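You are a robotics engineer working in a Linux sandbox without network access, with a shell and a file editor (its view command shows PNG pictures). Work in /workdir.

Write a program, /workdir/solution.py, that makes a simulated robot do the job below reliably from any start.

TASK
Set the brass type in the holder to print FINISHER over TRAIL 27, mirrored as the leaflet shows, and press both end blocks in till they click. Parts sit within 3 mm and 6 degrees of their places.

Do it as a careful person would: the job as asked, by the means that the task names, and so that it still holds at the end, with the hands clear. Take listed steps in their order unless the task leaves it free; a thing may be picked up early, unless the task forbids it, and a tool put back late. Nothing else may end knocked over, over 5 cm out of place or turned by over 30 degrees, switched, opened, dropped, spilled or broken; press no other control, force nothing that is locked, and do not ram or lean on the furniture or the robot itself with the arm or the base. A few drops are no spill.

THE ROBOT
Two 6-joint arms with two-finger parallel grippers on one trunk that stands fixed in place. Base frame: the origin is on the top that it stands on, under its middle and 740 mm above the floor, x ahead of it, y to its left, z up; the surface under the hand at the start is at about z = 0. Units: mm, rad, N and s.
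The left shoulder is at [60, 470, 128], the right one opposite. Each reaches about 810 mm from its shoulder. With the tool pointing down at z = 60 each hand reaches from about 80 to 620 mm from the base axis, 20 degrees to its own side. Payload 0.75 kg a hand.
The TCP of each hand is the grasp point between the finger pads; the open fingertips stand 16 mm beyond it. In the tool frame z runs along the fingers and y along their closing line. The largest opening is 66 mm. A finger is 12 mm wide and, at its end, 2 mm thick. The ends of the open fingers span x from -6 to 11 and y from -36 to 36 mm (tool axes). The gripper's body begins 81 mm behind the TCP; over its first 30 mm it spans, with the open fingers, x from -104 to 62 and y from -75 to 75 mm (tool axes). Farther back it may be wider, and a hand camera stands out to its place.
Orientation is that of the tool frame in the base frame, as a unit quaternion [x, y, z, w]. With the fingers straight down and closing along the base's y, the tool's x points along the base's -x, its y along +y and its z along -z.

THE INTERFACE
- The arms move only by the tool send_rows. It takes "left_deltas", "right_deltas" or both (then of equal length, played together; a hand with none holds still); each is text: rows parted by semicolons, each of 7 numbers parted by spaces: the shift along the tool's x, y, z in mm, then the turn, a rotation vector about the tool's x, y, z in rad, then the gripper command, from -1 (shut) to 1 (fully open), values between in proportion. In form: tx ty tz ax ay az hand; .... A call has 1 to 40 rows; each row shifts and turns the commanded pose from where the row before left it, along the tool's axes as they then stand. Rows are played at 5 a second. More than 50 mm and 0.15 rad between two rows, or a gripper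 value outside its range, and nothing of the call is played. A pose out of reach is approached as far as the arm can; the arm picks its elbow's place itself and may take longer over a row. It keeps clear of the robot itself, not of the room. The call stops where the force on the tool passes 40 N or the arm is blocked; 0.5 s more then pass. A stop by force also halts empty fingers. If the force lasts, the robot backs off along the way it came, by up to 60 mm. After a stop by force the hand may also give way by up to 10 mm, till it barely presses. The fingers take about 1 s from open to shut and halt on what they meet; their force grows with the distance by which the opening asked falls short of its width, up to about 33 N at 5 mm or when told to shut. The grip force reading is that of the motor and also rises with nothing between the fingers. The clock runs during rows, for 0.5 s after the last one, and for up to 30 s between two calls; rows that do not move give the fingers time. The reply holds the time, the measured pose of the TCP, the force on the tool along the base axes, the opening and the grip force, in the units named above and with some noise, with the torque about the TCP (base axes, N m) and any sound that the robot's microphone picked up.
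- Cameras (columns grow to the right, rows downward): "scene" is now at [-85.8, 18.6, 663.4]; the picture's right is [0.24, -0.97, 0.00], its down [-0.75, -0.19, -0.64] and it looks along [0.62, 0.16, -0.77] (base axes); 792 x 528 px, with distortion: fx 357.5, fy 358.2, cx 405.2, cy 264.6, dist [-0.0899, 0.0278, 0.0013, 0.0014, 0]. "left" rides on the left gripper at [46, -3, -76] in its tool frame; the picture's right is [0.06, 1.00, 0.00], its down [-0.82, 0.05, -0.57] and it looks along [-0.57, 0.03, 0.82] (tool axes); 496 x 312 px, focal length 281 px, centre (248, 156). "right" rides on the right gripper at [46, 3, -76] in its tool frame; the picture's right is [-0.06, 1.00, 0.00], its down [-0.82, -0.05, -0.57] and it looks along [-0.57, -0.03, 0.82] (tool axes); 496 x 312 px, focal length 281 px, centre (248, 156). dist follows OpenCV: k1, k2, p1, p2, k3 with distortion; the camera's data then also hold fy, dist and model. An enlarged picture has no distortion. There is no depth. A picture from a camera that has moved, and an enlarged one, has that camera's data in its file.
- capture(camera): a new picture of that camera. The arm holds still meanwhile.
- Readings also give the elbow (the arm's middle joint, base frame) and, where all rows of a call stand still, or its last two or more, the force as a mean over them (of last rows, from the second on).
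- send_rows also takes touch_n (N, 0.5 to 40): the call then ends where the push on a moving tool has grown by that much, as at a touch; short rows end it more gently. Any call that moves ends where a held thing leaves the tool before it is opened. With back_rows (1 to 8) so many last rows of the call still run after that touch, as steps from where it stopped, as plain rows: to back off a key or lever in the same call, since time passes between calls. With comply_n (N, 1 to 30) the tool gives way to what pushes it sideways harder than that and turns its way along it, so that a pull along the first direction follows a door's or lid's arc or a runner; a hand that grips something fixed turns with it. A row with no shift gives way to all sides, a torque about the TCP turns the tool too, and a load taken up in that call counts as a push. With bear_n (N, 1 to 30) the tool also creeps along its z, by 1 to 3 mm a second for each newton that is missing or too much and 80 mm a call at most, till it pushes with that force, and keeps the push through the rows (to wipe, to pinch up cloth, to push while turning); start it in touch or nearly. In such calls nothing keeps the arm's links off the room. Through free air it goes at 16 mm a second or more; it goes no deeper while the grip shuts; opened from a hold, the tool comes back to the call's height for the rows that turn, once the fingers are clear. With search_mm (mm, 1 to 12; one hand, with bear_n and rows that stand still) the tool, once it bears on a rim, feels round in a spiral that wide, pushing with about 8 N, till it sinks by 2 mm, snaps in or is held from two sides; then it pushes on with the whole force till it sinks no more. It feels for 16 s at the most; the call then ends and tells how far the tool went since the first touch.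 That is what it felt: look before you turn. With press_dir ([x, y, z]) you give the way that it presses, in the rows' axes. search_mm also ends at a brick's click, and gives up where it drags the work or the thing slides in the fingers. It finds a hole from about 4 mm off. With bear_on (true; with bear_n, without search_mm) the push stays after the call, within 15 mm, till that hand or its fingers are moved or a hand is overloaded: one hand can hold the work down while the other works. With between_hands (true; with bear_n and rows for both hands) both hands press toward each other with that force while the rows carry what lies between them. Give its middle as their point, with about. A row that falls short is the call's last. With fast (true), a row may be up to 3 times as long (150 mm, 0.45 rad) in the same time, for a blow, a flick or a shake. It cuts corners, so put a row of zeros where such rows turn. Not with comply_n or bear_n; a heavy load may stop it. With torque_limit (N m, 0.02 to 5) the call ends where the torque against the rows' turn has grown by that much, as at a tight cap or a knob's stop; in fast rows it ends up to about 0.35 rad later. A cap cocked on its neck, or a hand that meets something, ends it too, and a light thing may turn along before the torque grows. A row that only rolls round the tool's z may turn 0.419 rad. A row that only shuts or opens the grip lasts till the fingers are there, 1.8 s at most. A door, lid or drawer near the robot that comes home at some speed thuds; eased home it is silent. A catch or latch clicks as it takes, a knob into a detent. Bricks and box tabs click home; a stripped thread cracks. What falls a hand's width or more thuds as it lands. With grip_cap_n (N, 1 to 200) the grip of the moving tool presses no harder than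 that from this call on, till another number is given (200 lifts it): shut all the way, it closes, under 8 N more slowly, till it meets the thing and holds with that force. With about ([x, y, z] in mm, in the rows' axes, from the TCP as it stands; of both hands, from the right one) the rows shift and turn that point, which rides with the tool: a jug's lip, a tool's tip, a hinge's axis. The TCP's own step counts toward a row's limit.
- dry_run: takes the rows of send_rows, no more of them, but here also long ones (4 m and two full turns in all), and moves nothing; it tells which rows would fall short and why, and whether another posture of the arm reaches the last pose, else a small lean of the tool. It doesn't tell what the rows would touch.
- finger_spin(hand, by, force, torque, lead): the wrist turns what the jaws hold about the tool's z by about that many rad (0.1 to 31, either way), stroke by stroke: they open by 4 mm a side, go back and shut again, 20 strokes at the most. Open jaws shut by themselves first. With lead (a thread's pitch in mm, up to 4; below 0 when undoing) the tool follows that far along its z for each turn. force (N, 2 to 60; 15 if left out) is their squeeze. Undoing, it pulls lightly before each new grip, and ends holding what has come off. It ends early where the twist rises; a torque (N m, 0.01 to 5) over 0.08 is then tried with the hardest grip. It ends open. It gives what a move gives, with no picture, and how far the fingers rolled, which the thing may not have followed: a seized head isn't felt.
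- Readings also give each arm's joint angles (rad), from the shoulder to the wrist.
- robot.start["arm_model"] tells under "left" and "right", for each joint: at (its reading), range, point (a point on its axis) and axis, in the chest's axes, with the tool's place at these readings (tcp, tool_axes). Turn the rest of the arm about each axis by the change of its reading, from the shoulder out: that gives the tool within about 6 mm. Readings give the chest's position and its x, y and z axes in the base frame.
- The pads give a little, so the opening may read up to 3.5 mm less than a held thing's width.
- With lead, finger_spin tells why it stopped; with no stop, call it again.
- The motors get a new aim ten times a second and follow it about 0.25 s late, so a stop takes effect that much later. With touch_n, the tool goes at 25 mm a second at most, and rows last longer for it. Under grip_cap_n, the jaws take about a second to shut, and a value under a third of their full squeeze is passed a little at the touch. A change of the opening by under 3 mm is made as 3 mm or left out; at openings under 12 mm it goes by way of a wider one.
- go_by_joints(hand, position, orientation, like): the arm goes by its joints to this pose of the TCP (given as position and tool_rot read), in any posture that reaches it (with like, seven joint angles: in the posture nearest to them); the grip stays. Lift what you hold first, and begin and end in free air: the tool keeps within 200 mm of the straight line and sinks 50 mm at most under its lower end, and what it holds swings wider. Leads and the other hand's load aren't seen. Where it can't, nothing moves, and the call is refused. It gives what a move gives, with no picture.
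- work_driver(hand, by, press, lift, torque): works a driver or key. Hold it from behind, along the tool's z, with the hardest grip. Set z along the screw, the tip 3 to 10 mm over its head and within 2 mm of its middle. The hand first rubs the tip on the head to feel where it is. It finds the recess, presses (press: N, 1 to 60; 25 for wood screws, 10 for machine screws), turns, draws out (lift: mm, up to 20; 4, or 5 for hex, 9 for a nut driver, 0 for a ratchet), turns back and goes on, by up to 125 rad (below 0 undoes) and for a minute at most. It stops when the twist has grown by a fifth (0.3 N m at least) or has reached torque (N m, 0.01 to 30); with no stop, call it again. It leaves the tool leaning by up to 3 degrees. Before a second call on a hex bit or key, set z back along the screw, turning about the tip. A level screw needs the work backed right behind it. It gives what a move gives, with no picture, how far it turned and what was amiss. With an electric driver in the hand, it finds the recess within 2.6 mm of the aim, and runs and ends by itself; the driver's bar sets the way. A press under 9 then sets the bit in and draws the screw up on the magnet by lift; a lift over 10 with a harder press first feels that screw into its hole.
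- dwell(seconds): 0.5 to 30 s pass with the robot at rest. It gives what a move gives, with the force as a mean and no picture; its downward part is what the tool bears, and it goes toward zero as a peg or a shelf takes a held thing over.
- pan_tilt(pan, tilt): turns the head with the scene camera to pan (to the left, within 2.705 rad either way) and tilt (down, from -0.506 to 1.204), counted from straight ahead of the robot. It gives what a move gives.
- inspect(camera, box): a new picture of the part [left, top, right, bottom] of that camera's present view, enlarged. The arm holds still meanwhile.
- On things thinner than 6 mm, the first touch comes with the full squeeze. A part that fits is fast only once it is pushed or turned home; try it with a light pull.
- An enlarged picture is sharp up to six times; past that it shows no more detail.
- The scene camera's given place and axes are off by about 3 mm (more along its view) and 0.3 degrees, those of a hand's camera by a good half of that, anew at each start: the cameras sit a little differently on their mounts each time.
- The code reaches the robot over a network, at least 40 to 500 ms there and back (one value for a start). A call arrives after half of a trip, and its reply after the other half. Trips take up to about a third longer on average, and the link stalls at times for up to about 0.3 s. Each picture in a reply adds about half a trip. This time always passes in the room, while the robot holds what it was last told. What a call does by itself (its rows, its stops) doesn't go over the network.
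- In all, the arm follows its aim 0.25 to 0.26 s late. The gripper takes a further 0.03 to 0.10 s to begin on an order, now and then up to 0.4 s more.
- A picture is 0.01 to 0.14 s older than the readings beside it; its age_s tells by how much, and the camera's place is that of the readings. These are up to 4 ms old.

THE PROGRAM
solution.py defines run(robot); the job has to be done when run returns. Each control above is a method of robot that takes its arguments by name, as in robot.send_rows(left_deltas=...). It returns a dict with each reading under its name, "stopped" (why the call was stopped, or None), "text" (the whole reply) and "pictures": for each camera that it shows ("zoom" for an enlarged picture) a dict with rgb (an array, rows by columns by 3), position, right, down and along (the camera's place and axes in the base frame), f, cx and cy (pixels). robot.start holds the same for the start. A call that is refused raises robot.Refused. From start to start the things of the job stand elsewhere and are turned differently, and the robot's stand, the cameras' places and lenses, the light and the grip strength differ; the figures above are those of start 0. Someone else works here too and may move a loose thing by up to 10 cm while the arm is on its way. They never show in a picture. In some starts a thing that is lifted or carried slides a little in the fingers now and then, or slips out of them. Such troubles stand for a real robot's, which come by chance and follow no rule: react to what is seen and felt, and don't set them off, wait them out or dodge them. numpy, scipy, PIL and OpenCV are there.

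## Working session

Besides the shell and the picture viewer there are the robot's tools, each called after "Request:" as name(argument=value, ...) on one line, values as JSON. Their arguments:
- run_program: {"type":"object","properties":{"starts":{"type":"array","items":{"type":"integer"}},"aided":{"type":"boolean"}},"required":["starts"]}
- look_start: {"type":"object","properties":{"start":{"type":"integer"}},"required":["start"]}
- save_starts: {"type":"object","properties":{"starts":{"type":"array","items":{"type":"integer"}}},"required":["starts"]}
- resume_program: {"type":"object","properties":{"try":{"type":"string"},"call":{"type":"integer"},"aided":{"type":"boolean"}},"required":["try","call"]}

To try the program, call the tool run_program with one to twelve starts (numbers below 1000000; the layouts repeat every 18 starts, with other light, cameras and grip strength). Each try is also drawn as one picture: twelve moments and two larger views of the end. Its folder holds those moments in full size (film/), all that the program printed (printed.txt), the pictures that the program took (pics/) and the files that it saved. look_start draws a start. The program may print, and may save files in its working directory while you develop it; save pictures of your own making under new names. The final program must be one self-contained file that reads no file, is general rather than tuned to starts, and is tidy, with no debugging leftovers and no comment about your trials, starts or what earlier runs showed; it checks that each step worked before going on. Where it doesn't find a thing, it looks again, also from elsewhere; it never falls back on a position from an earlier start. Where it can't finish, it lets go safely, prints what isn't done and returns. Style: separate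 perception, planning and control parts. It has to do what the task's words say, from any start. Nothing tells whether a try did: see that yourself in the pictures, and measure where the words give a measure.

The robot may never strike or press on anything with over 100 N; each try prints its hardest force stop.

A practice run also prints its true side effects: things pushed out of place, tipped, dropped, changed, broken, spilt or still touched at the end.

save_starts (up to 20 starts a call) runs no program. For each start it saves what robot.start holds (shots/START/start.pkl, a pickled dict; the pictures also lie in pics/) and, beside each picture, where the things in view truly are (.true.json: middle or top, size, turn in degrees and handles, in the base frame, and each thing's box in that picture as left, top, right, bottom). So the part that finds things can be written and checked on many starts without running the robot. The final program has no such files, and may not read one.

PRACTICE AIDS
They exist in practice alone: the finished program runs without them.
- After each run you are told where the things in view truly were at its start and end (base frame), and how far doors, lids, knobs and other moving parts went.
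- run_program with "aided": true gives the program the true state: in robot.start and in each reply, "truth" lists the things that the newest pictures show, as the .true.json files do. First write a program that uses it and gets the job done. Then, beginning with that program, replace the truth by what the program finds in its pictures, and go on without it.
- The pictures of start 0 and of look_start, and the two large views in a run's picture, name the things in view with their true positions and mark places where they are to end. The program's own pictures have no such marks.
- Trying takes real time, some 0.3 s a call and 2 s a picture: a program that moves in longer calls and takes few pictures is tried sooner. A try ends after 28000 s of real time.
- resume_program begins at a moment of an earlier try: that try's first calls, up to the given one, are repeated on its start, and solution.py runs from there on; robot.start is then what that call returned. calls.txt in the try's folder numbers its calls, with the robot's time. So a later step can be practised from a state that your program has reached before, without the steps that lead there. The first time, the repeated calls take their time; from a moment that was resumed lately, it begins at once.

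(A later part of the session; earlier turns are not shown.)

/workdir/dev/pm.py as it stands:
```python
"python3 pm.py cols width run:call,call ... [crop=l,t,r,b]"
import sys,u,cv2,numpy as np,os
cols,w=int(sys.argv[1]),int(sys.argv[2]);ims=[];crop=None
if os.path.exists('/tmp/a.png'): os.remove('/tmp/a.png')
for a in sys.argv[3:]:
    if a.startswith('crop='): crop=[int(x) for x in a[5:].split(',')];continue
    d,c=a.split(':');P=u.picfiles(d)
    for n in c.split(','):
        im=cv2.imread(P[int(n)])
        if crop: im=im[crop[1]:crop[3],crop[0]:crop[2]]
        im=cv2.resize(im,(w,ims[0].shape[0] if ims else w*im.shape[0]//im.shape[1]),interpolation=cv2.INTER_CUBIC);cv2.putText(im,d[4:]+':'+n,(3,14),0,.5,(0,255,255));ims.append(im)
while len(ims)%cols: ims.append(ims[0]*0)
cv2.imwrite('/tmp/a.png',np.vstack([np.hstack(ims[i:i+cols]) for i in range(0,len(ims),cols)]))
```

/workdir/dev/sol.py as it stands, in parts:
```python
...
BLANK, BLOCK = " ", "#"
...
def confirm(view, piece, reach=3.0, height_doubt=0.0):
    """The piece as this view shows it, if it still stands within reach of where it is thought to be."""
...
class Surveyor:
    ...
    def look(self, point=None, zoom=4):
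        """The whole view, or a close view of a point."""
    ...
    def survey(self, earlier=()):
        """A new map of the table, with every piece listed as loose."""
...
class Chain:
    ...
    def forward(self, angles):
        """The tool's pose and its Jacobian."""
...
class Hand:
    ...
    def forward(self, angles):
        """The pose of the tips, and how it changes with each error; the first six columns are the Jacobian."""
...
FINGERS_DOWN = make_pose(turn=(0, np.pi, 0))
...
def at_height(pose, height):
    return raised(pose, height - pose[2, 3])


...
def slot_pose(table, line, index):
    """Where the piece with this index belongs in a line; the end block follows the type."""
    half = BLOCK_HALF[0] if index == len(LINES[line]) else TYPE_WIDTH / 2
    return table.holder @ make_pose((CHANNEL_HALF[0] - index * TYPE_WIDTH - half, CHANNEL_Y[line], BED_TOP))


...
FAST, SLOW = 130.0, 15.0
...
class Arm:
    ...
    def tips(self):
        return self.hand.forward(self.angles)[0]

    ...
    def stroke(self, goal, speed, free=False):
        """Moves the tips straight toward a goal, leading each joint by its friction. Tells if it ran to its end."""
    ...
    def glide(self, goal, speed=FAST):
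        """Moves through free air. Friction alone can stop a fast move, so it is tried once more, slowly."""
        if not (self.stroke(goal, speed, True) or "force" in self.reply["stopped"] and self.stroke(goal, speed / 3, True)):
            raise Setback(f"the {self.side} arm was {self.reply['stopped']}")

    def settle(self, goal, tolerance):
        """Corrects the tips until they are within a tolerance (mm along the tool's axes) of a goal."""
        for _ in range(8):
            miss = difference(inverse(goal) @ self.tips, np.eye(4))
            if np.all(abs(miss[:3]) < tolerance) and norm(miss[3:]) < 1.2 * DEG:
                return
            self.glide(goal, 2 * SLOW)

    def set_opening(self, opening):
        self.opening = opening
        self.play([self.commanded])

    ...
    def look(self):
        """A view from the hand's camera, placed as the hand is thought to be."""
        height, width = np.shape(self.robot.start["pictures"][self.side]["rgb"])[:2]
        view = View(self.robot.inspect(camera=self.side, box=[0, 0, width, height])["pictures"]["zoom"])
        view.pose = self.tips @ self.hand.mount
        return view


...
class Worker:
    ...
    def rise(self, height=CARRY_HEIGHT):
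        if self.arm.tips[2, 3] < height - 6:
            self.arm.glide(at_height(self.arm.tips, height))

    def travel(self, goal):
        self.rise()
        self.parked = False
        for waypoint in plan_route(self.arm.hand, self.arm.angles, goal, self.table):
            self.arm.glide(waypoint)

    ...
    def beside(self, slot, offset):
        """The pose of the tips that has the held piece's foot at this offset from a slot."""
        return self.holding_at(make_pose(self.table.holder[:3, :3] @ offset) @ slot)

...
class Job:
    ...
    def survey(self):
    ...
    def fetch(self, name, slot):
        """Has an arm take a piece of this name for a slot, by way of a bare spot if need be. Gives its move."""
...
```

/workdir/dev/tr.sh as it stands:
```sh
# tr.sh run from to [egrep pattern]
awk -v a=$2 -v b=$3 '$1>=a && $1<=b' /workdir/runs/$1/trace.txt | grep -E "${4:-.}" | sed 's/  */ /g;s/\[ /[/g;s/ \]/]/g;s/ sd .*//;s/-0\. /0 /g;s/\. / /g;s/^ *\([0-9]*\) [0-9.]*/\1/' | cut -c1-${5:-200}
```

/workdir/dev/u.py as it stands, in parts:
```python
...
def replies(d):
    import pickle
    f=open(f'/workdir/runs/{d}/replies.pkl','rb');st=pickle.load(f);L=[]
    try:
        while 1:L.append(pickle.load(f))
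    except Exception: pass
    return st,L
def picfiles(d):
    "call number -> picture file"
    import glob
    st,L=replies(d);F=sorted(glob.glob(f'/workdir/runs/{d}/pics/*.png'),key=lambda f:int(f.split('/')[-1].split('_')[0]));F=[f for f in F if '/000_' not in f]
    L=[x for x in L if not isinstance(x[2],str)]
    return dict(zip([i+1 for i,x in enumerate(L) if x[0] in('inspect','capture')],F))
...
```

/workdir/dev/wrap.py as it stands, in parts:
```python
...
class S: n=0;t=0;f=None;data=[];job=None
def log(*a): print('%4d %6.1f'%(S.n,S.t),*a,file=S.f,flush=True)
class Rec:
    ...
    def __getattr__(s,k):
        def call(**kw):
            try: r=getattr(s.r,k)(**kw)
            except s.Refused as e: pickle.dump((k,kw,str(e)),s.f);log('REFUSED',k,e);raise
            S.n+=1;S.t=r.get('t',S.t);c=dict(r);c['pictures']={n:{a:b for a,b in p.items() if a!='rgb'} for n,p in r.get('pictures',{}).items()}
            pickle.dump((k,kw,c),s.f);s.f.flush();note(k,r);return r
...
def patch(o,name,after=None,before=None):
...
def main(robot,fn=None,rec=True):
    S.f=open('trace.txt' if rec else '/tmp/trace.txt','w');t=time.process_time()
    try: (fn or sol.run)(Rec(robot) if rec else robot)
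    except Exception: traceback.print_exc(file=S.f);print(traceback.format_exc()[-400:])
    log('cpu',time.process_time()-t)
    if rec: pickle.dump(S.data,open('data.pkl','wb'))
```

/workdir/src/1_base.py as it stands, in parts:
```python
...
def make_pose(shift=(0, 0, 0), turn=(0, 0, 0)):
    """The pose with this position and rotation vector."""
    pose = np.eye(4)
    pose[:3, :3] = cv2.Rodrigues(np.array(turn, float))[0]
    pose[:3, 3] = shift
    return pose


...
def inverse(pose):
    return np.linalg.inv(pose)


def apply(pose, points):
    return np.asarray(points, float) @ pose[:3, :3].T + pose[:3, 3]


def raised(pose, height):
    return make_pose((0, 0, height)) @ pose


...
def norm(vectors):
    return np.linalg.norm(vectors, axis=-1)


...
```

Request:
run_program(starts=[5,6,7,8])

```text
start 5: the program ran to its end; ended at 456 s after 285 calls; force stops 0; side effects: none; picture: runs/012_start5/film.png
truly, at the start (base frame, mm): letter f type middle [182.0, -102.0, 18.0], turned -108.0 degrees; letter i type middle [338.0, 368.0, 18.0], turned -80.0 degrees; letter n type middle [296.0, 315.0, 18.0], turned -80.0 degrees; letter i type middle [120.0, -129.0, 18.0], turned -108.0 degrees; letter s type middle [215.0, -160.0, 18.0], turned -108.0 degrees; letter h type middle [394.0, 332.0, 18.0], turned -80.0 degrees; letter e type middle [154.0, -188.0, 18.0], turned -108.0 degrees; letter r type middle [353.0, 279.0, 18.0], turned -80.0 degrees; letter t type middle [303.0, 271.0, 18.0], turned -80.0 degrees; letter r type middle [229.0, -117.0, 18.0], turned -108.0 degrees; letter a type middle [387.0, 376.0, 18.0], turned -80.0 degrees; letter i type middle [106.0, -172.0, 18.0], turned -108.0 degrees; letter l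 type middle [345.0, 324.0, 18.0], turned -80.0 degrees; blank space type middle [168.0, -145.0, 17.0], turned -108.0 degrees; figure two type middle [402.0, 288.0, 18.0], turned -80.0 degrees; figure seven type middle [134.0, -87.0, 18.0], turned -108.0 degrees
truly, at the end (base frame, mm): letter i type middle [338.0, 368.0, 18.0], turned -80.0 degrees; letter n type middle [307.0, 37.0, 34.0], turned -90.0 degrees; letter h type middle [307.0, 82.0, 34.0], turned -90.0 degrees; letter r type middle [307.0, 112.0, 34.0], turned -90.0 degrees; letter t type middle [253.0, 8.0, 34.0], turned -90.0 degrees; letter r type middle [204.0, -37.0, 8.0], turned 52.0 degrees; letter a type middle [387.0, 376.0, 18.0], turned -80.0 degrees; letter i type middle [307.0, 52.0, 34.0], turned -90.0 degrees; letter l type middle [345.0, 324.0, 18.0], turned -80.0 degrees; blank space type middle [168.0, -145.0, 17.0], turned -108.0 degrees; figure two type middle [402.0, 288.0, 18.0], turned -80.0 degrees; figure seven type middle [134.0, -87.0, 18.0], turned -108.0 degrees; end block middle [100.0, 282.0, 10.0], turned -86.0 degrees; type tray middle [168.0, -145.0, 6.0], turned -108.0 degrees; letter p type middle [202.0, -203.0, 18.0], turned -108.0 degrees; stamping foil roll middle [580.0, -480.0, 30.0], turned -77.0 degrees
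the left arm was stopped in row 7 (left hand): the held thing left the tool; the commanded pose is now the measured one

start 6: the program ran to its end; ended at 899 s after 610 calls; force stops 2, the hardest at 50 N; side effects: none; picture: runs/012_start6/film.png
truly, at the start (base frame, mm): letter f type middle [365.0, -34.0, 18.0], turned -82.0 degrees; letter i type middle [273.0, 452.0, 18.0], turned -91.0 degrees; letter n type middle [222.0, 408.0, 18.0], turned -91.0 degrees; letter i type middle [322.0, -86.0, 18.0], turned -82.0 degrees; letter s type middle [421.0, -72.0, 18.0], turned -82.0 degrees; letter h type middle [322.0, 406.0, 18.0], turned -91.0 degrees; letter e type middle [378.0, -124.0, 18.0], turned -82.0 degrees; letter r type middle [272.0, 362.0, 18.0], turned -91.0 degrees; letter t type middle [222.0, 363.0, 18.0], turned -91.0 degrees; letter r type middle [415.0, -28.0, 18.0], turned -82.0 degrees; letter a type middle [323.0, 451.0, 18.0], turned -91.0 degrees; letter i type middle [328.0, -131.0, 18.0], turned -82.0 degrees; letter l type middle [272.0, 407.0, 18.0], turned -91.0 degrees; blank space type middle [372.0, -79.0, 17.0], turned -82.0 degrees; figure two type middle [322.0, 361.0, 18.0], turned -91.0 degrees; figure seven type middle [316.0, -41.0, 18.0], turned -82.0 degrees
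truly, at the end (base frame, mm): letter f type middle [407.0, 107.0, 34.0], turned -90.0 degrees; letter i type middle [353.0, 152.0, 34.0], turned -90.0 degrees; letter n type middle [407.0, 137.0, 34.0], turned -90.0 degrees; letter i type middle [407.0, 122.0, 34.0], turned -90.0 degrees; letter s type middle [407.0, 167.0, 34.0], turned -90.0 degrees; letter h type middle [407.0, 182.0, 34.0], turned -90.0 degrees; letter e type middle [407.0, 197.0, 34.0], turned -90.0 degrees; letter r type middle [407.0, 212.0, 34.0], turned -90.0 degrees; letter t type middle [353.0, 107.0, 34.0], turned -90.0 degrees; letter r type middle [353.0, 122.0, 34.0], turned -90.0 degrees; letter a type middle [353.0, 137.0, 34.0], turned -90.0 degrees; letter i type middle [407.0, 152.0, 34.0], turned -90.0 degrees; letter l type middle [353.0, 167.0, 34.0], turned -90.0 degrees; blank space type middle [353.0, 182.0, 33.0], turned -90.0 degrees; figure two type middle [353.0, 197.0, 34.0], turned -90.0 degrees; figure seven type middle [353.0, 213.0, 34.0], turned -90.0 degrees

start 7: the program ran to its end; ended at 1020 s after 597 calls; force stops 1, the hardest at 40 N; side effects: none; picture: runs/012_start7/film.png
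truly, at the start (base frame, mm): letter f type middle [203.0, -120.0, 18.0], turned -93.0 degrees; letter i type middle [338.0, 376.0, 18.0], turned -116.0 degrees; letter n type middle [273.0, 358.0, 18.0], turned -116.0 degrees; letter i type middle [152.0, -163.0, 18.0], turned -93.0 degrees; letter s type middle [251.0, -167.0, 18.0], turned -93.0 degrees; letter h type middle [363.0, 313.0, 18.0], turned -116.0 degrees; letter e type middle [199.0, -210.0, 18.0], turned -93.0 degrees; letter r type middle [298.0, 295.0, 18.0], turned -116.0 degrees; letter t type middle [253.0, 317.0, 18.0], turned -116.0 degrees; letter r type middle [253.0, -123.0, 18.0], turned -93.0 degrees; letter a type middle [383.0, 354.0, 18.0], turned -116.0 degrees; letter i type middle [149.0, -208.0, 18.0], turned -93.0 degrees; letter l type middle [318.0, 335.0, 18.0], turned -116.0 degrees; blank space type middle [201.0, -165.0, 17.0], turned -93.0 degrees; figure two type middle [343.0, 273.0, 18.0], turned -116.0 degrees; figure seven type middle [154.0, -118.0, 18.0], turned -93.0 degrees
truly, at the end (base frame, mm): letter f type middle [307.0, 7.0, 34.0], turned -90.0 degrees; letter i type middle [253.0, 52.0, 34.0], turned -90.0 degrees; letter n type middle [307.0, 37.0, 34.0], turned -90.0 degrees; letter i type middle [307.0, 22.0, 34.0], turned -90.0 degrees; letter s type middle [307.0, 67.0, 34.0], turned -90.0 degrees; letter h type middle [307.0, 82.0, 34.0], turned -90.0 degrees; letter e type middle [307.0, 97.0, 34.0], turned -90.0 degrees; letter r type middle [307.0, 113.0, 34.0], turned -90.0 degrees; letter t type middle [253.0, 7.0, 34.0], turned -90.0 degrees; letter r type middle [253.0, 22.0, 34.0], turned -90.0 degrees; letter a type middle [253.0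, 37.0, 34.0], turned -90.0 degrees; letter i type middle [307.0, 52.0, 34.0], turned -90.0 degrees; letter l type middle [253.0, 67.0, 34.0], turned -90.0 degrees; blank space type middle [253.0, 82.0, 33.0], turned -90.0 degrees; figure two type middle [253.0, 97.0, 34.0], turned -90.0 degrees; figure seven type middle [253.0, 112.0, 34.0], turned -90.0 degrees

start 8: the program ran to its end; ended at 759 s after 535 calls; force stops 1, the hardest at 56 N; side effects: none; picture: runs/012_start8/film.png
truly, at the start (base frame, mm): letter f type middle [282.0, -14.0, 18.0], turned -109.0 degrees; letter i type middle [289.0, 480.0, 18.0], turned -79.0 degrees; letter n type middle [249.0, 426.0, 18.0], turned -79.0 degrees; letter i type middle [220.0, -40.0, 18.0], turned -109.0 degrees; letter s type middle [315.0, -73.0, 18.0], turned -109.0 degrees; letter h type middle [347.0, 445.0, 18.0], turned -79.0 degrees; letter e type middle [253.0, -99.0, 18.0], turned -109.0 degrees; letter r type middle [306.0, 391.0, 18.0], turned -79.0 degrees; letter t type middle [257.0, 382.0, 18.0], turned -79.0 degrees; letter r type middle [330.0, -30.0, 18.0], turned -109.0 degrees; letter a type middle [338.0, 489.0, 18.0], turned -79.0 degrees; letter i type middle [206.0, -83.0, 18.0], turned -109.0 degrees; letter l type middle [298.0, 436.0, 18.0], turned -79.0 degrees; blank space type middle [268.0, -56.0, 17.0], turned -109.0 degrees; figure two type middle [355.0, 401.0, 18.0], turned -79.0 degrees; figure seven type middle [235.0, 2.0, 18.0], turned -109.0 degrees
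truly, at the end (base frame, mm): letter f type middle [307.0, 107.0, 34.0], turned -90.0 degrees; letter i type middle [253.0, 152.0, 34.0], turned -90.0 degrees; letter n type middle [307.0, 137.0, 34.0], turned -90.0 degrees; letter i type middle [307.0, 122.0, 34.0], turned -90.0 degrees; letter s type middle [307.0, 167.0, 34.0], turned -90.0 degrees; letter h type middle [307.0, 182.0, 34.0], turned -90.0 degrees; letter e type middle [307.0, 197.0, 34.0], turned -90.0 degrees; letter r type middle [307.0, 212.0, 34.0], turned -90.0 degrees; letter t type middle [253.0, 107.0, 34.0], turned -90.0 degrees; letter r type middle [253.0, 122.0, 34.0], turned -90.0 degrees; letter a type middle [253.0, 137.0, 34.0], turned -90.0 degrees; letter i type middle [307.0, 152.0, 34.0], turned -90.0 degrees; letter l type middle [253.0, 167.0, 34.0], turned -90.0 degrees; blank space type middle [253.0, 182.0, 33.0], turned -90.0 degrees; figure two type middle [253.0, 197.0, 34.0], turned -90.0 degrees; figure seven type middle [253.0, 212.0, 34.0], turned -90.0 degrees
```

```bash
cd /workdir/dev; for s in 5 6 7 8; do echo == $s; sh tr.sh 012_start$s 0 999 'SETBACK|None|TEXT|LINE|cpu' 170; done; sh tr.sh 012_start6 545 600 'touch|offset|grip '; sh tr.sh 012_start7 530 600 'touch|offset' | tail -22
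```

```text
== 5
285 TEXT send_rows stopped in row 7 (left hand): the held thing left the tool; the commanded pose is now the measured one []
285 SETBACK the left arm was stopped in row 7 (left hand): the held thing left the tool; the commanded pose is now the measured one
285 cpu 28.216254307000003
== 6
558 TEXT send_rows stopped in row 8 (left hand): the force on the tool passed its limit at 40 N (the readings are from after the stop); the commanded pose is now the meas
596 TEXT send_rows stopped in row 9 (left hand): the force on the tool passed its limit at 50 N (the readings are from after the stop); the commanded pose is now the meas
606 confirm 'I' None s0.49 l0.95
606 confirm 'I' None s0.48 l0.92
606 confirm '#' None s0.42 l0.91
606 confirm ' ' None s0.54 l0.94
606 confirm '#' None s0.44 l0.94
606 confirm 'I' None s0.51 l0.98
606 confirm 'I' None s0.50 l0.98
607 confirm 'I' None s0.49 l0.71
607 confirm 'I' None s0.53 l0.71
607 confirm '#' None s0.35 l0.71
610 LINE F(0.1,-0.5,0)
610 LINE T(0.1,0.8,0) R(0.2,0.5,0) A(-0.1,1.2,0) I(-0.2,0.7,0) L(-0.3,0.3,-0) (-0.8,2.6,1) 2(-0.4,0.5,0) 7(-0.7,0.6,-0) #(0.8,-2.1,-2)
610 cpu 60.168209617
== 7
524 TEXT send_rows stopped in row 8 (left hand): the force on the tool passed its limit at 40 N (the readings are from after the stop); the commanded pose is now the meas
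589 confirm 'T' None s0.56 l0.97
597 LINE F(0.1,0.2,-0) I(0.1,0.3,-1) N(0.1,-0.5,-0) I(0.1,-0.0,-0) S(-0.1,0.2,0) H(-0.1,0.1,0) E(-0.2,0.1,1) R(-0.8,0.2,-0) #(-2.0,-0.3,-1)
597 cpu 52.928239282999996
== 8
519 TEXT send_rows None ['heard: snap']
523 TEXT send_rows stopped in row 6 (left hand): the force on the tool passed its limit at 56 N (the readings are from after the stop); the commanded pose is now the meas
525 TEXT send_rows None ['heard: snap']
533 confirm 'I' None s0.57 l0.97
533 confirm ' ' None s0.50 l0.90
533 confirm '#' None s0.46 l0.88
535 LINE F(-0.0,0.3,-0) I(-0.1,0.9,0) N(0.1,0.2,-0) I(-0.2,0.3,0) S(-0.3,0.2,1) H(-0.1,-0.5,-0) E(-0.4,-0.1,-1) R(-0.7,1.1,0) #(-2.2,1.5,-179)
535 LINE T(0.0,0.5,0) R(0.2,0.3,0) A(-0.1,1.2,-0) I(-0.4,1.1,0) L(-0.3,0.6,0)
535 cpu 48.386900518000004
548 touch l [404.9 230.2 37.3] miss [-0.4 0.4 -0.4 -0.2 -0.1 -0.1] F6
549 offset [-2.9 0.3 7.5]
550 touch l [405 229.3 33.1] miss [0.6 0 -0.3 -0.1 0.1 -0.] F18
551 offset [-7.2 0.1 6.1]
552 touch l [405 226.9 29.2] miss [2.9 0.2 -4.1 -0.1 0.2 0.1] F13
553 offset [-1.7 -0.5 5.2]
554 touch l [405.9 227.9 22.6] miss [-0.6 -0.6 -8.3 0.1 -0.1 -0.] F28
555 offset [-4.6 -0.4 4.6]
556 touch l [405.9 226.2 20.] miss [-0.5 -0.6 -9.4 -0.3 0 -0.1] F21
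557 offset [-4.2 -0.5 4.9]
558 touch l [406 225 14.9] miss [-0.7 -0.5 -14.1 -0.5 -0.5 -0.] F1
559 offset [-4.2 -0.4 4.7]
560 grip 30.0 w 30.0 f 0.0
562 TAKE left '#' [163.5 26.5 0.] -> [350.4 228.7 20.] grip 0/-0 36.0
573 grip 0.0 w 19.0 f 27.6
584 touch l [350.3 229.3 39.] miss [0.6 -0.1 -0.1 -0.1 0 -0.3] F8
585 offset [-3.7 -0.3 7.6]
586 touch l [350.5 228.1 34.7] miss [0.2 0.7 -5.5 -0.2 -0.5 -0.2] F15
587 offset [-1.5 0.7 8.4]
588 touch l [350.5 228.2 31.6] miss [-0.4 0.3 -1.4 -0.1 0 0.2] F7
589 offset [-6.7 -0.1 6.3]
590 touch l [351.1 224.7 25.3] miss [1.6 -0.1 -8.4 -0.2 -0.3 -0.2] F10
591 offset [-4.1 -0.1 4.7]
592 touch l [351.1 225.3 21.6] miss [-1.7 0.1 -9.5 -0.4 -0.6 0.1] F34
593 offset [-4.5 -0.5 5.4]
594 touch l [351.5 223.3 16.6] miss [-1.9 -0.8 -12 -0.3 -0.7 0.] F38
595 offset [-4.6 -0.5 4.7]
596 touch l [351.5 221.5 12.3] miss [-2.4 -0.2 -16.8 0 -0.3 0.] F3
597 offset [-4.1 -0.6 5.]
598 grip 30.0 w 29.2 f 0.1
543 touch r [180.1 0.9 11.4] miss [-1 -0.4 0.7 -0.3 -0.3 -0.1] F6
566 touch l [255.1 127.8 38.4] miss [0.2 -0.3 0.5 0.1 0.1 -0.2] F6
567 offset [-1.6 0 5.4]
568 touch l [255.2 127.8 35.4] miss [0.6 0.5 -0.1 -0.1 0.2 0.] F7
569 offset [-4 0.3 4.8]
570 touch l [255.2 126.2 30.7] miss [0.8 0.4 -3.6 0 0.2 0.1] F10
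571 offset [-3.4 0.5 3.9]
572 touch l [255.3 127 26.8] miss [-1.5 0.6 -6.5 -0.3 -0.5 0.3] F7
573 offset [-2 0.7 3.7]
574 touch l [255.4 127.1 23.7] miss [-4.2 0.7 -8.3 -0.1 -0.9 0.2] F32
575 offset [-0.9 0.6 3.6]
576 touch l [255.5 125.5 19.8] miss [-3.7 0.5 -11.2 -0.4 -0.8 0.2] F34
577 offset [0 0.9 2.]
578 touch l [255.2 126.3 17.4] miss [-6.4 1 -11.5 -0.4 -1.1 0.3] F33
579 offset [-3.5 0.1 5.]
```

View /workdir/runs/012_start7/film.png

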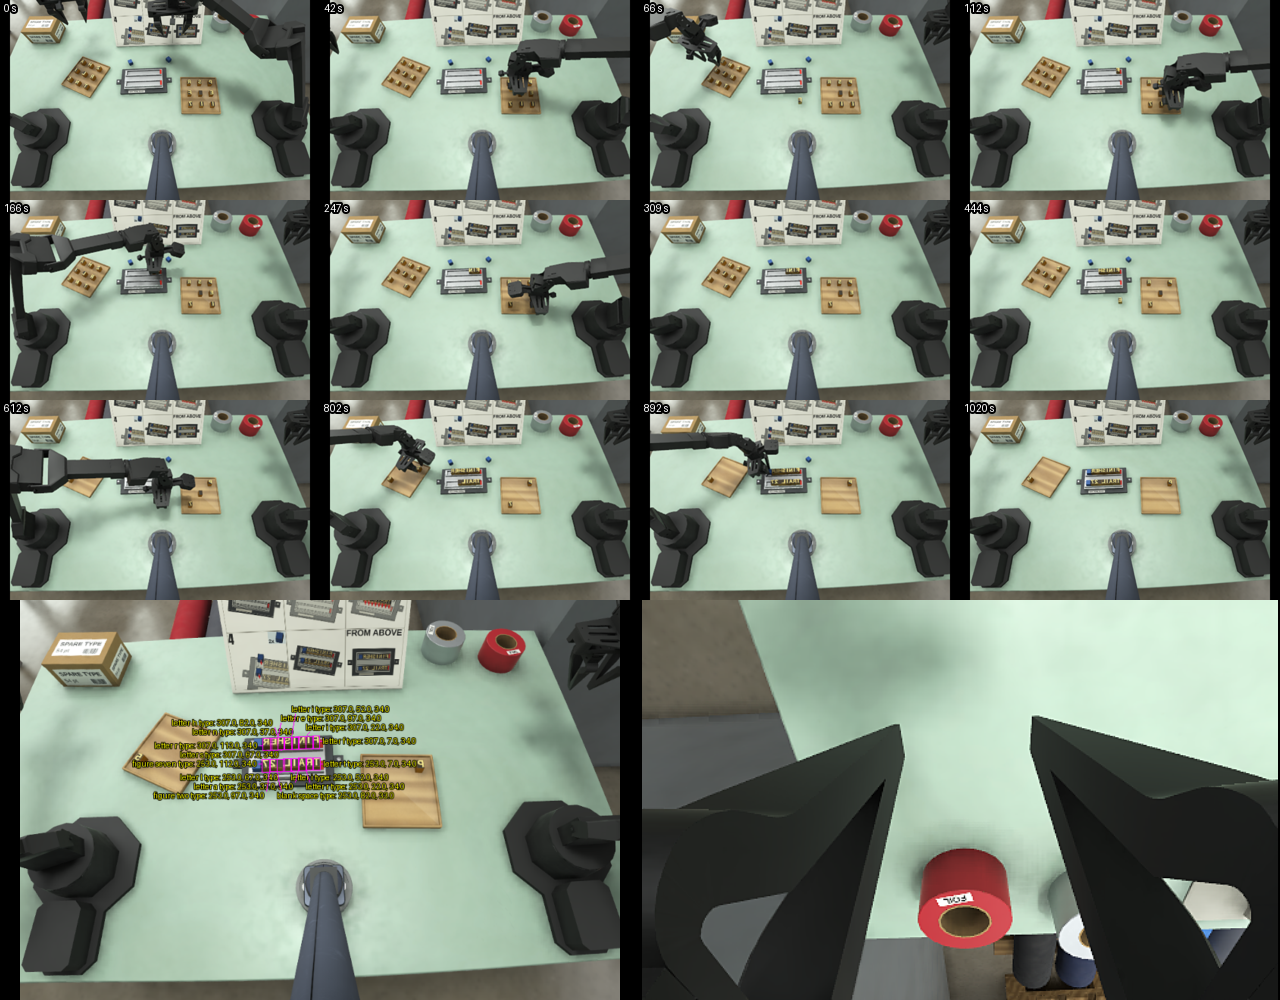

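```bash
cd /workdir/dev; sh tr.sh 012_start8 480 530 'touch|offset|grip |TEXT|held|conf' 100 | tail -42; python3 pm.py 5 360 crop=160,10,340,190 012_start6:545,549,559,589,597 012_start7:575,579 012_start8:520,524,527 crop=150,120,420,390 012_start6:606 012_start7:589 012_start8:533 2>&1 | tail -1
```

```text
487 offset [-0.3 -0.3 4.9]
488 touch l [306.7 233.3 17.7] miss [6.1 0 -12.1 -0.6 -0.4 -0.2] F32
489 held [1.4 -0.3 -5.3 -47.4 -0.1 173.4] n106 s0.97
489 offset [-0.2 -0.2 4.7]
490 touch l [306.7 233.3 14.7] miss [7.9 -0.4 -14.8 -0.7 -0.3 -0.2] F36
491 held [1.4 -0.3 -5.3 -47.5 -0.2 173.3] n106 s0.94
491 offset [-0.3 -0.3 4.8]
492 grip 30.0 w 30.0 f 0.0
494 confirm '#' [1.9 0.2 1.7 0 0 1.] s0.83 l0.97
494 TAKE left '#' [100.4 102.7 -0.] -> [251.9 230.8 20.] grip 0/-0 36.0
496 confirm '#' [0.8 -0.5 -2.7 0 0 -0.2] s0.90 l0.97
498 confirm '#' [-0.1 0.3 -0.4 0 0 -0.] s0.96 l0.97
500 grip 0.0 w 19.0 f 27.2
502 held [-0.2 0.1 -0.7 0 0 -0.] n106 s0.99
504 held [-0.1 0.2 -0.8 -0.1 0 -0.] n106 s0.93
507 held [1.3 -0.1 -3.1 0 2.1 -0.] n106 s0.80
511 touch l [252 230.4 35.] miss [0.6 0.1 -0.3 0.2 0.3 0.] F8
512 held [1.4 -0.1 -3 0 2.1 -0.1] n106 s0.81
512 offset [-1.5 0 5.9]
513 touch l [252 230.3 32.] miss [0.7 -0.7 0.6 0 0.2 -0.] F7
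514 held [1.7 -0.1 -3.2 0.1 9.1 -0.1] n106 s0.86
514 offset [-4.1 -0.3 2.6]
515 touch l [252 229.6 29.1] miss [3.1 0 -1.3 -0.1 0.9 0.2] F9
516 held [1.2 0 -2.7 0.1 -1.8 -0.1] n112 s0.62
516 offset [-0.9 0.3 0.8]
517 touch l [251.9 230.7 26.2] miss [0.7 0.2 -3.9 0.1 0 -0.1] F20
518 held [1.8 -0.1 -3.2 0.1 3.7 -0.1] n106 s0.78
518 offset [-3.8 0.3 1.3]
519 TEXT send_rows None ['heard: snap']
519 touch l [252 229.8 22.9] miss [2.1 -0.1 -6.1 -0.2 0.2 -0.2] F8
520 held [0.4 0 -3.5 0.1 12.4 -0.1] n106 s0.80
520 offset [-3.7 0.1 0.3]
521 touch l [252 230.7 19.7] miss [-1.7 -0.2 -9.1 -0.3 -0.2 0.2] F17
522 held [0.2 0 -3.4 0.2 15 -0.1] n114 s0.70
522 offset [-1.6 0.2 -0.1]
523 TEXT send_rows stopped in row 6 (left hand): the force on the tool passed its limit at 56 N (the
523 touch l [251.9 230.7 16.8] miss [-2.8 0.3 -11.7 -0.4 0.3 0.1] F8
524 held [0.2 0 -3.4 0.2 14.9 -0.1] n106 s0.71
524 offset [-1.3 0 0.1]
525 TEXT send_rows None ['heard: snap']
525 grip 30.0 w 30.0 f 0.3
527 confirm '#' [-2 -0.3 3.1 0 0 0.3] s0.73 l0.97
```

View /tmp/a.png

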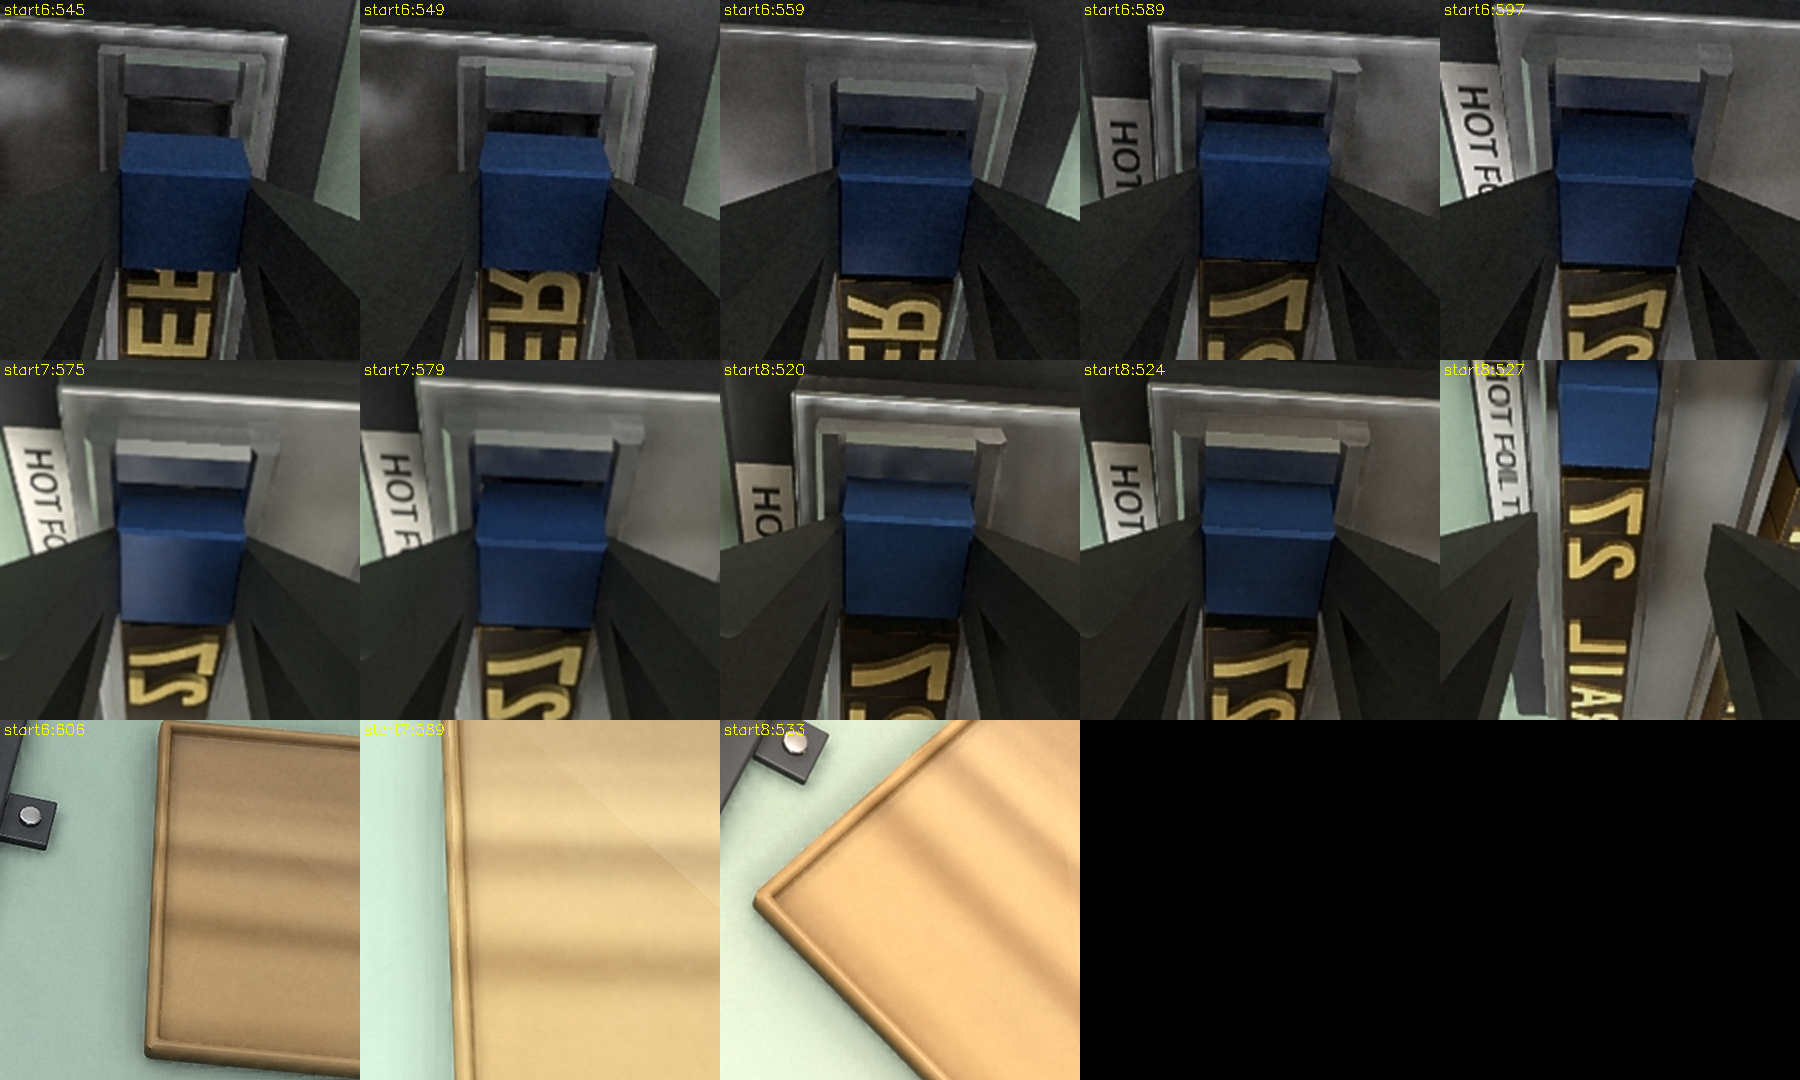

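```bash
cd /workdir/dev; cat >> hooks.py <<'E'
import copy
patch(sol.Worker,'look',lambda v,b,w,ignored=None,**k:S.data.append(('look',w.arm.side,S.n,v.pose.copy(),w.arm.tips,w.arm.width,w.held and w.held.name,w.seat,copy.deepcopy((ignored,dataclasses.replace(w.table,bare=None))),w.located)))
import dataclasses
E
cat > replay.py <<'E'
import sys,u,cv2,pickle,wrap
class End(BaseException): pass
class R:
    class Refused(Exception): pass
    def __init__(s,d,stop=10**9):
        s.start,s.L=u.replies(d);s.P=u.picfiles(d);s.i=0;s.stop=stop
    def __getattr__(s,k):
        def call(**kw):
            if s.i>=len(s.L) or wrap.S.n>=s.stop: raise End()
            k2,kw2,r=s.L[s.i];s.i+=1
            if k2!=k: print('diverged',s.i,k,k2);raise End()
            if isinstance(r,str): raise s.Refused(r)
            wrap.S.n+=1;r=dict(r);r['pictures']={n:dict(p,rgb=cv2.imread(s.P[wrap.S.n])[...,::-1]) for n,p in r['pictures'].items()} if wrap.S.n in s.P else {}
            return r
        return call
def replay(d,stop=10**9):
    wrap.S.n=0;wrap.S.data=[]
    try: wrap.main(R(d,stop),rec=False)
    except End: pass
    return wrap.S.job
if __name__=='__main__':
    for d in sys.argv[1:]: replay(d);pickle.dump(wrap.S.data,open(f'/workdir/runs/{d}/data.pkl','wb'))
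E
(python3 replay.py 012_start5 012_start6 & python3 replay.py 012_start7 012_start8; wait); sh tr.sh 012_start6 500 560 'TAKE'
cat > ../solution.py <<'E'
import sys; sys.path.insert(0,'/workdir/dev')
from wrap import *
import wrap,u
def exp(robot):
    robot.start={**u.replies('012_start6')[0],**{k:v for k,v in robot.dwell(seconds=.5).items() if k!='pictures'}}
    job=Job(robot)
    for w in job.workers.values():
        w.arm.commanded=w.arm.chain.forward(w.arm.angles)[0];w.rise(180)
    job.survey();t=job.table;w=job.workers['left'];a=w.arm
    robot.pan_tilt(pan=2.2,tilt=0);robot.capture(camera='scene');robot.capture(camera='right')
    def tell(tag):
        T=robot.capture(camera='left')['truth']
        log('X',tag,'tips',apply(inverse(slot),a.tips[:3,3]),'F',a.reply['left_contact_force'],[(x['centre'],x['tilt'],x['foot_top_z']) for x in T if 'block' in x['name'] and norm(np.array(x['centre'])-slot[:3,3])<35])
    for line in (0,1):
        slot=slot_pose(t,line,8);b=[p for p in t.loose if p.name==BLOCK][0]
        w.sight=lambda p,r,w=w:setattr(p,'pose',(confirm(w.look(p),p,r,0) or p).pose) or p.pose
        m=job.fetch(BLOCK,slot);seat=w.seat;g=m.goal
        w.travel(at_height(w.beside(g,(-2,0,0)),68));w.look();w.seat=seat
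        a.settle(w.beside(g,(-2,0,25)),(1,1,2));a.glide(w.beside(g,(-1.5,0,11)),30);w.look();w.seat=seat;tell('hover')
        for z in (7,4,2,1,0,-1,-2,-3,-5) if line==0 else (7,3,1):
            a.stroke(w.beside(g,(-1.2,0,z)),SLOW);tell(z)
        w.held=None;a.set_opening(30);tell('open');w.rise(58);tell('up');a.set_opening(8)
        top=slot@make_pose((-1,0,20))@FINGERS_DOWN;a.settle(raised(top,10),(1,1,2))
        for z in (5,2,0,-2,-4,-6,-8,-10):
            ok=a.stroke(raised(top,z),SLOW);tell(('press',z))
            if not ok:break
        w.rise();tell('end')
def run(robot):
    wrap.main(robot,exp)
E
```

```text
the left arm was stopped in row 7 (left hand): the held thing left the tool; the commanded pose is now the measured one
504 TAKE left '7' [312.4 -41.9 6.] -> [350.4 212.2 20.] grip 0/-16 36.0
529 TAKE left '#' [297.5 247.2 0.] -> [404.9 228.6 20.] grip 0/-0 36.0
```

```bash
cd /workdir && ls && cat solution.py && sed -n 520,540p runs/012_start6/calls.txt && wc -l src/*.py
```

```text
dev
pics
runs
shots
solution.py
src
start0
import sys; sys.path.insert(0,'/workdir/dev')
from wrap import *
import wrap,u
def exp(robot):
    robot.start={**u.replies('012_start6')[0],**{k:v for k,v in robot.dwell(seconds=.5).items() if k!='pictures'}}
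    job=Job(robot)
    for w in job.workers.values():
        w.arm.commanded=w.arm.chain.forward(w.arm.angles)[0];w.rise(180)
    job.survey();t=job.table;w=job.workers['left'];a=w.arm
    robot.pan_tilt(pan=2.2,tilt=0);robot.capture(camera='scene');robot.capture(camera='right')
    def tell(tag):
        T=robot.capture(camera='left')['truth']
        log('X',tag,'tips',apply(inverse(slot),a.tips[:3,3]),'F',a.reply['left_contact_force'],[(x['centre'],x['tilt'],x['foot_top_z']) for x in T if 'block' in x['name'] and norm(np.array(x['centre'])-slot[:3,3])<35])
    for line in (0,1):
        slot=slot_pose(t,line,8);b=[p for p in t.loose if p.name==BLOCK][0]
        w.sight=lambda p,r,w=w:setattr(p,'pose',(confirm(w.look(p),p,r,0) or p).pose) or p.pose
        m=job.fetch(BLOCK,slot);seat=w.seat;g=m.goal
        w.travel(at_height(w.beside(g,(-2,0,0)),68));w.look();w.seat=seat
        a.settle(w.beside(g,(-2,0,25)),(1,1,2));a.glide(w.beside(g,(-1.5,0,11)),30);w.look();w.seat=seat;tell('hover')
        for z in (7,4,2,1,0,-1,-2,-3,-5) if line==0 else (7,3,1):
            a.stroke(w.beside(g,(-1.2,0,z)),SLOW);tell(z)
        w.held=None;a.set_opening(30);tell('open');w.rise(58);tell('up');a.set_opening(8)
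        top=slot@make_pose((-1,0,20))@FINGERS_DOWN;a.settle(raised(top,10),(1,1,2))
        for z in (5,2,0,-2,-4,-6,-8,-10):
            ok=a.stroke(raised(top,z),SLOW);tell(('press',z))
            if not ok:break
        w.rise();tell('end')
def run(robot):
    wrap.main(robot,exp)
520 784.7 s inspect
521 786.1 s send_rows
522 786.2 s inspect
523 787.4 s send_rows
524 787.5 s inspect
525 789.0 s send_rows
526 789.0 s inspect
527 790.1 s send_rows
528 791.7 s send_rows
529 791.7 s inspect
530 794.9 s send_rows
531 795.0 s inspect
532 797.9 s send_rows
533 798.0 s inspect
534 799.8 s send_rows
535 800.8 s send_rows
536 801.8 s send_rows
537 802.8 s send_rows
538 804.0 s send_rows
539 806.0 s send_rows
540 806.0 s inspect
  192 src/1_base.py
  215 src/2_vision.py
  130 src/3_models.py
  209 src/4_survey.py
  191 src/5_hand.py
  154 src/6_plan.py
  136 src/7_control.py
  232 src/8_job.py
 1459 total
```

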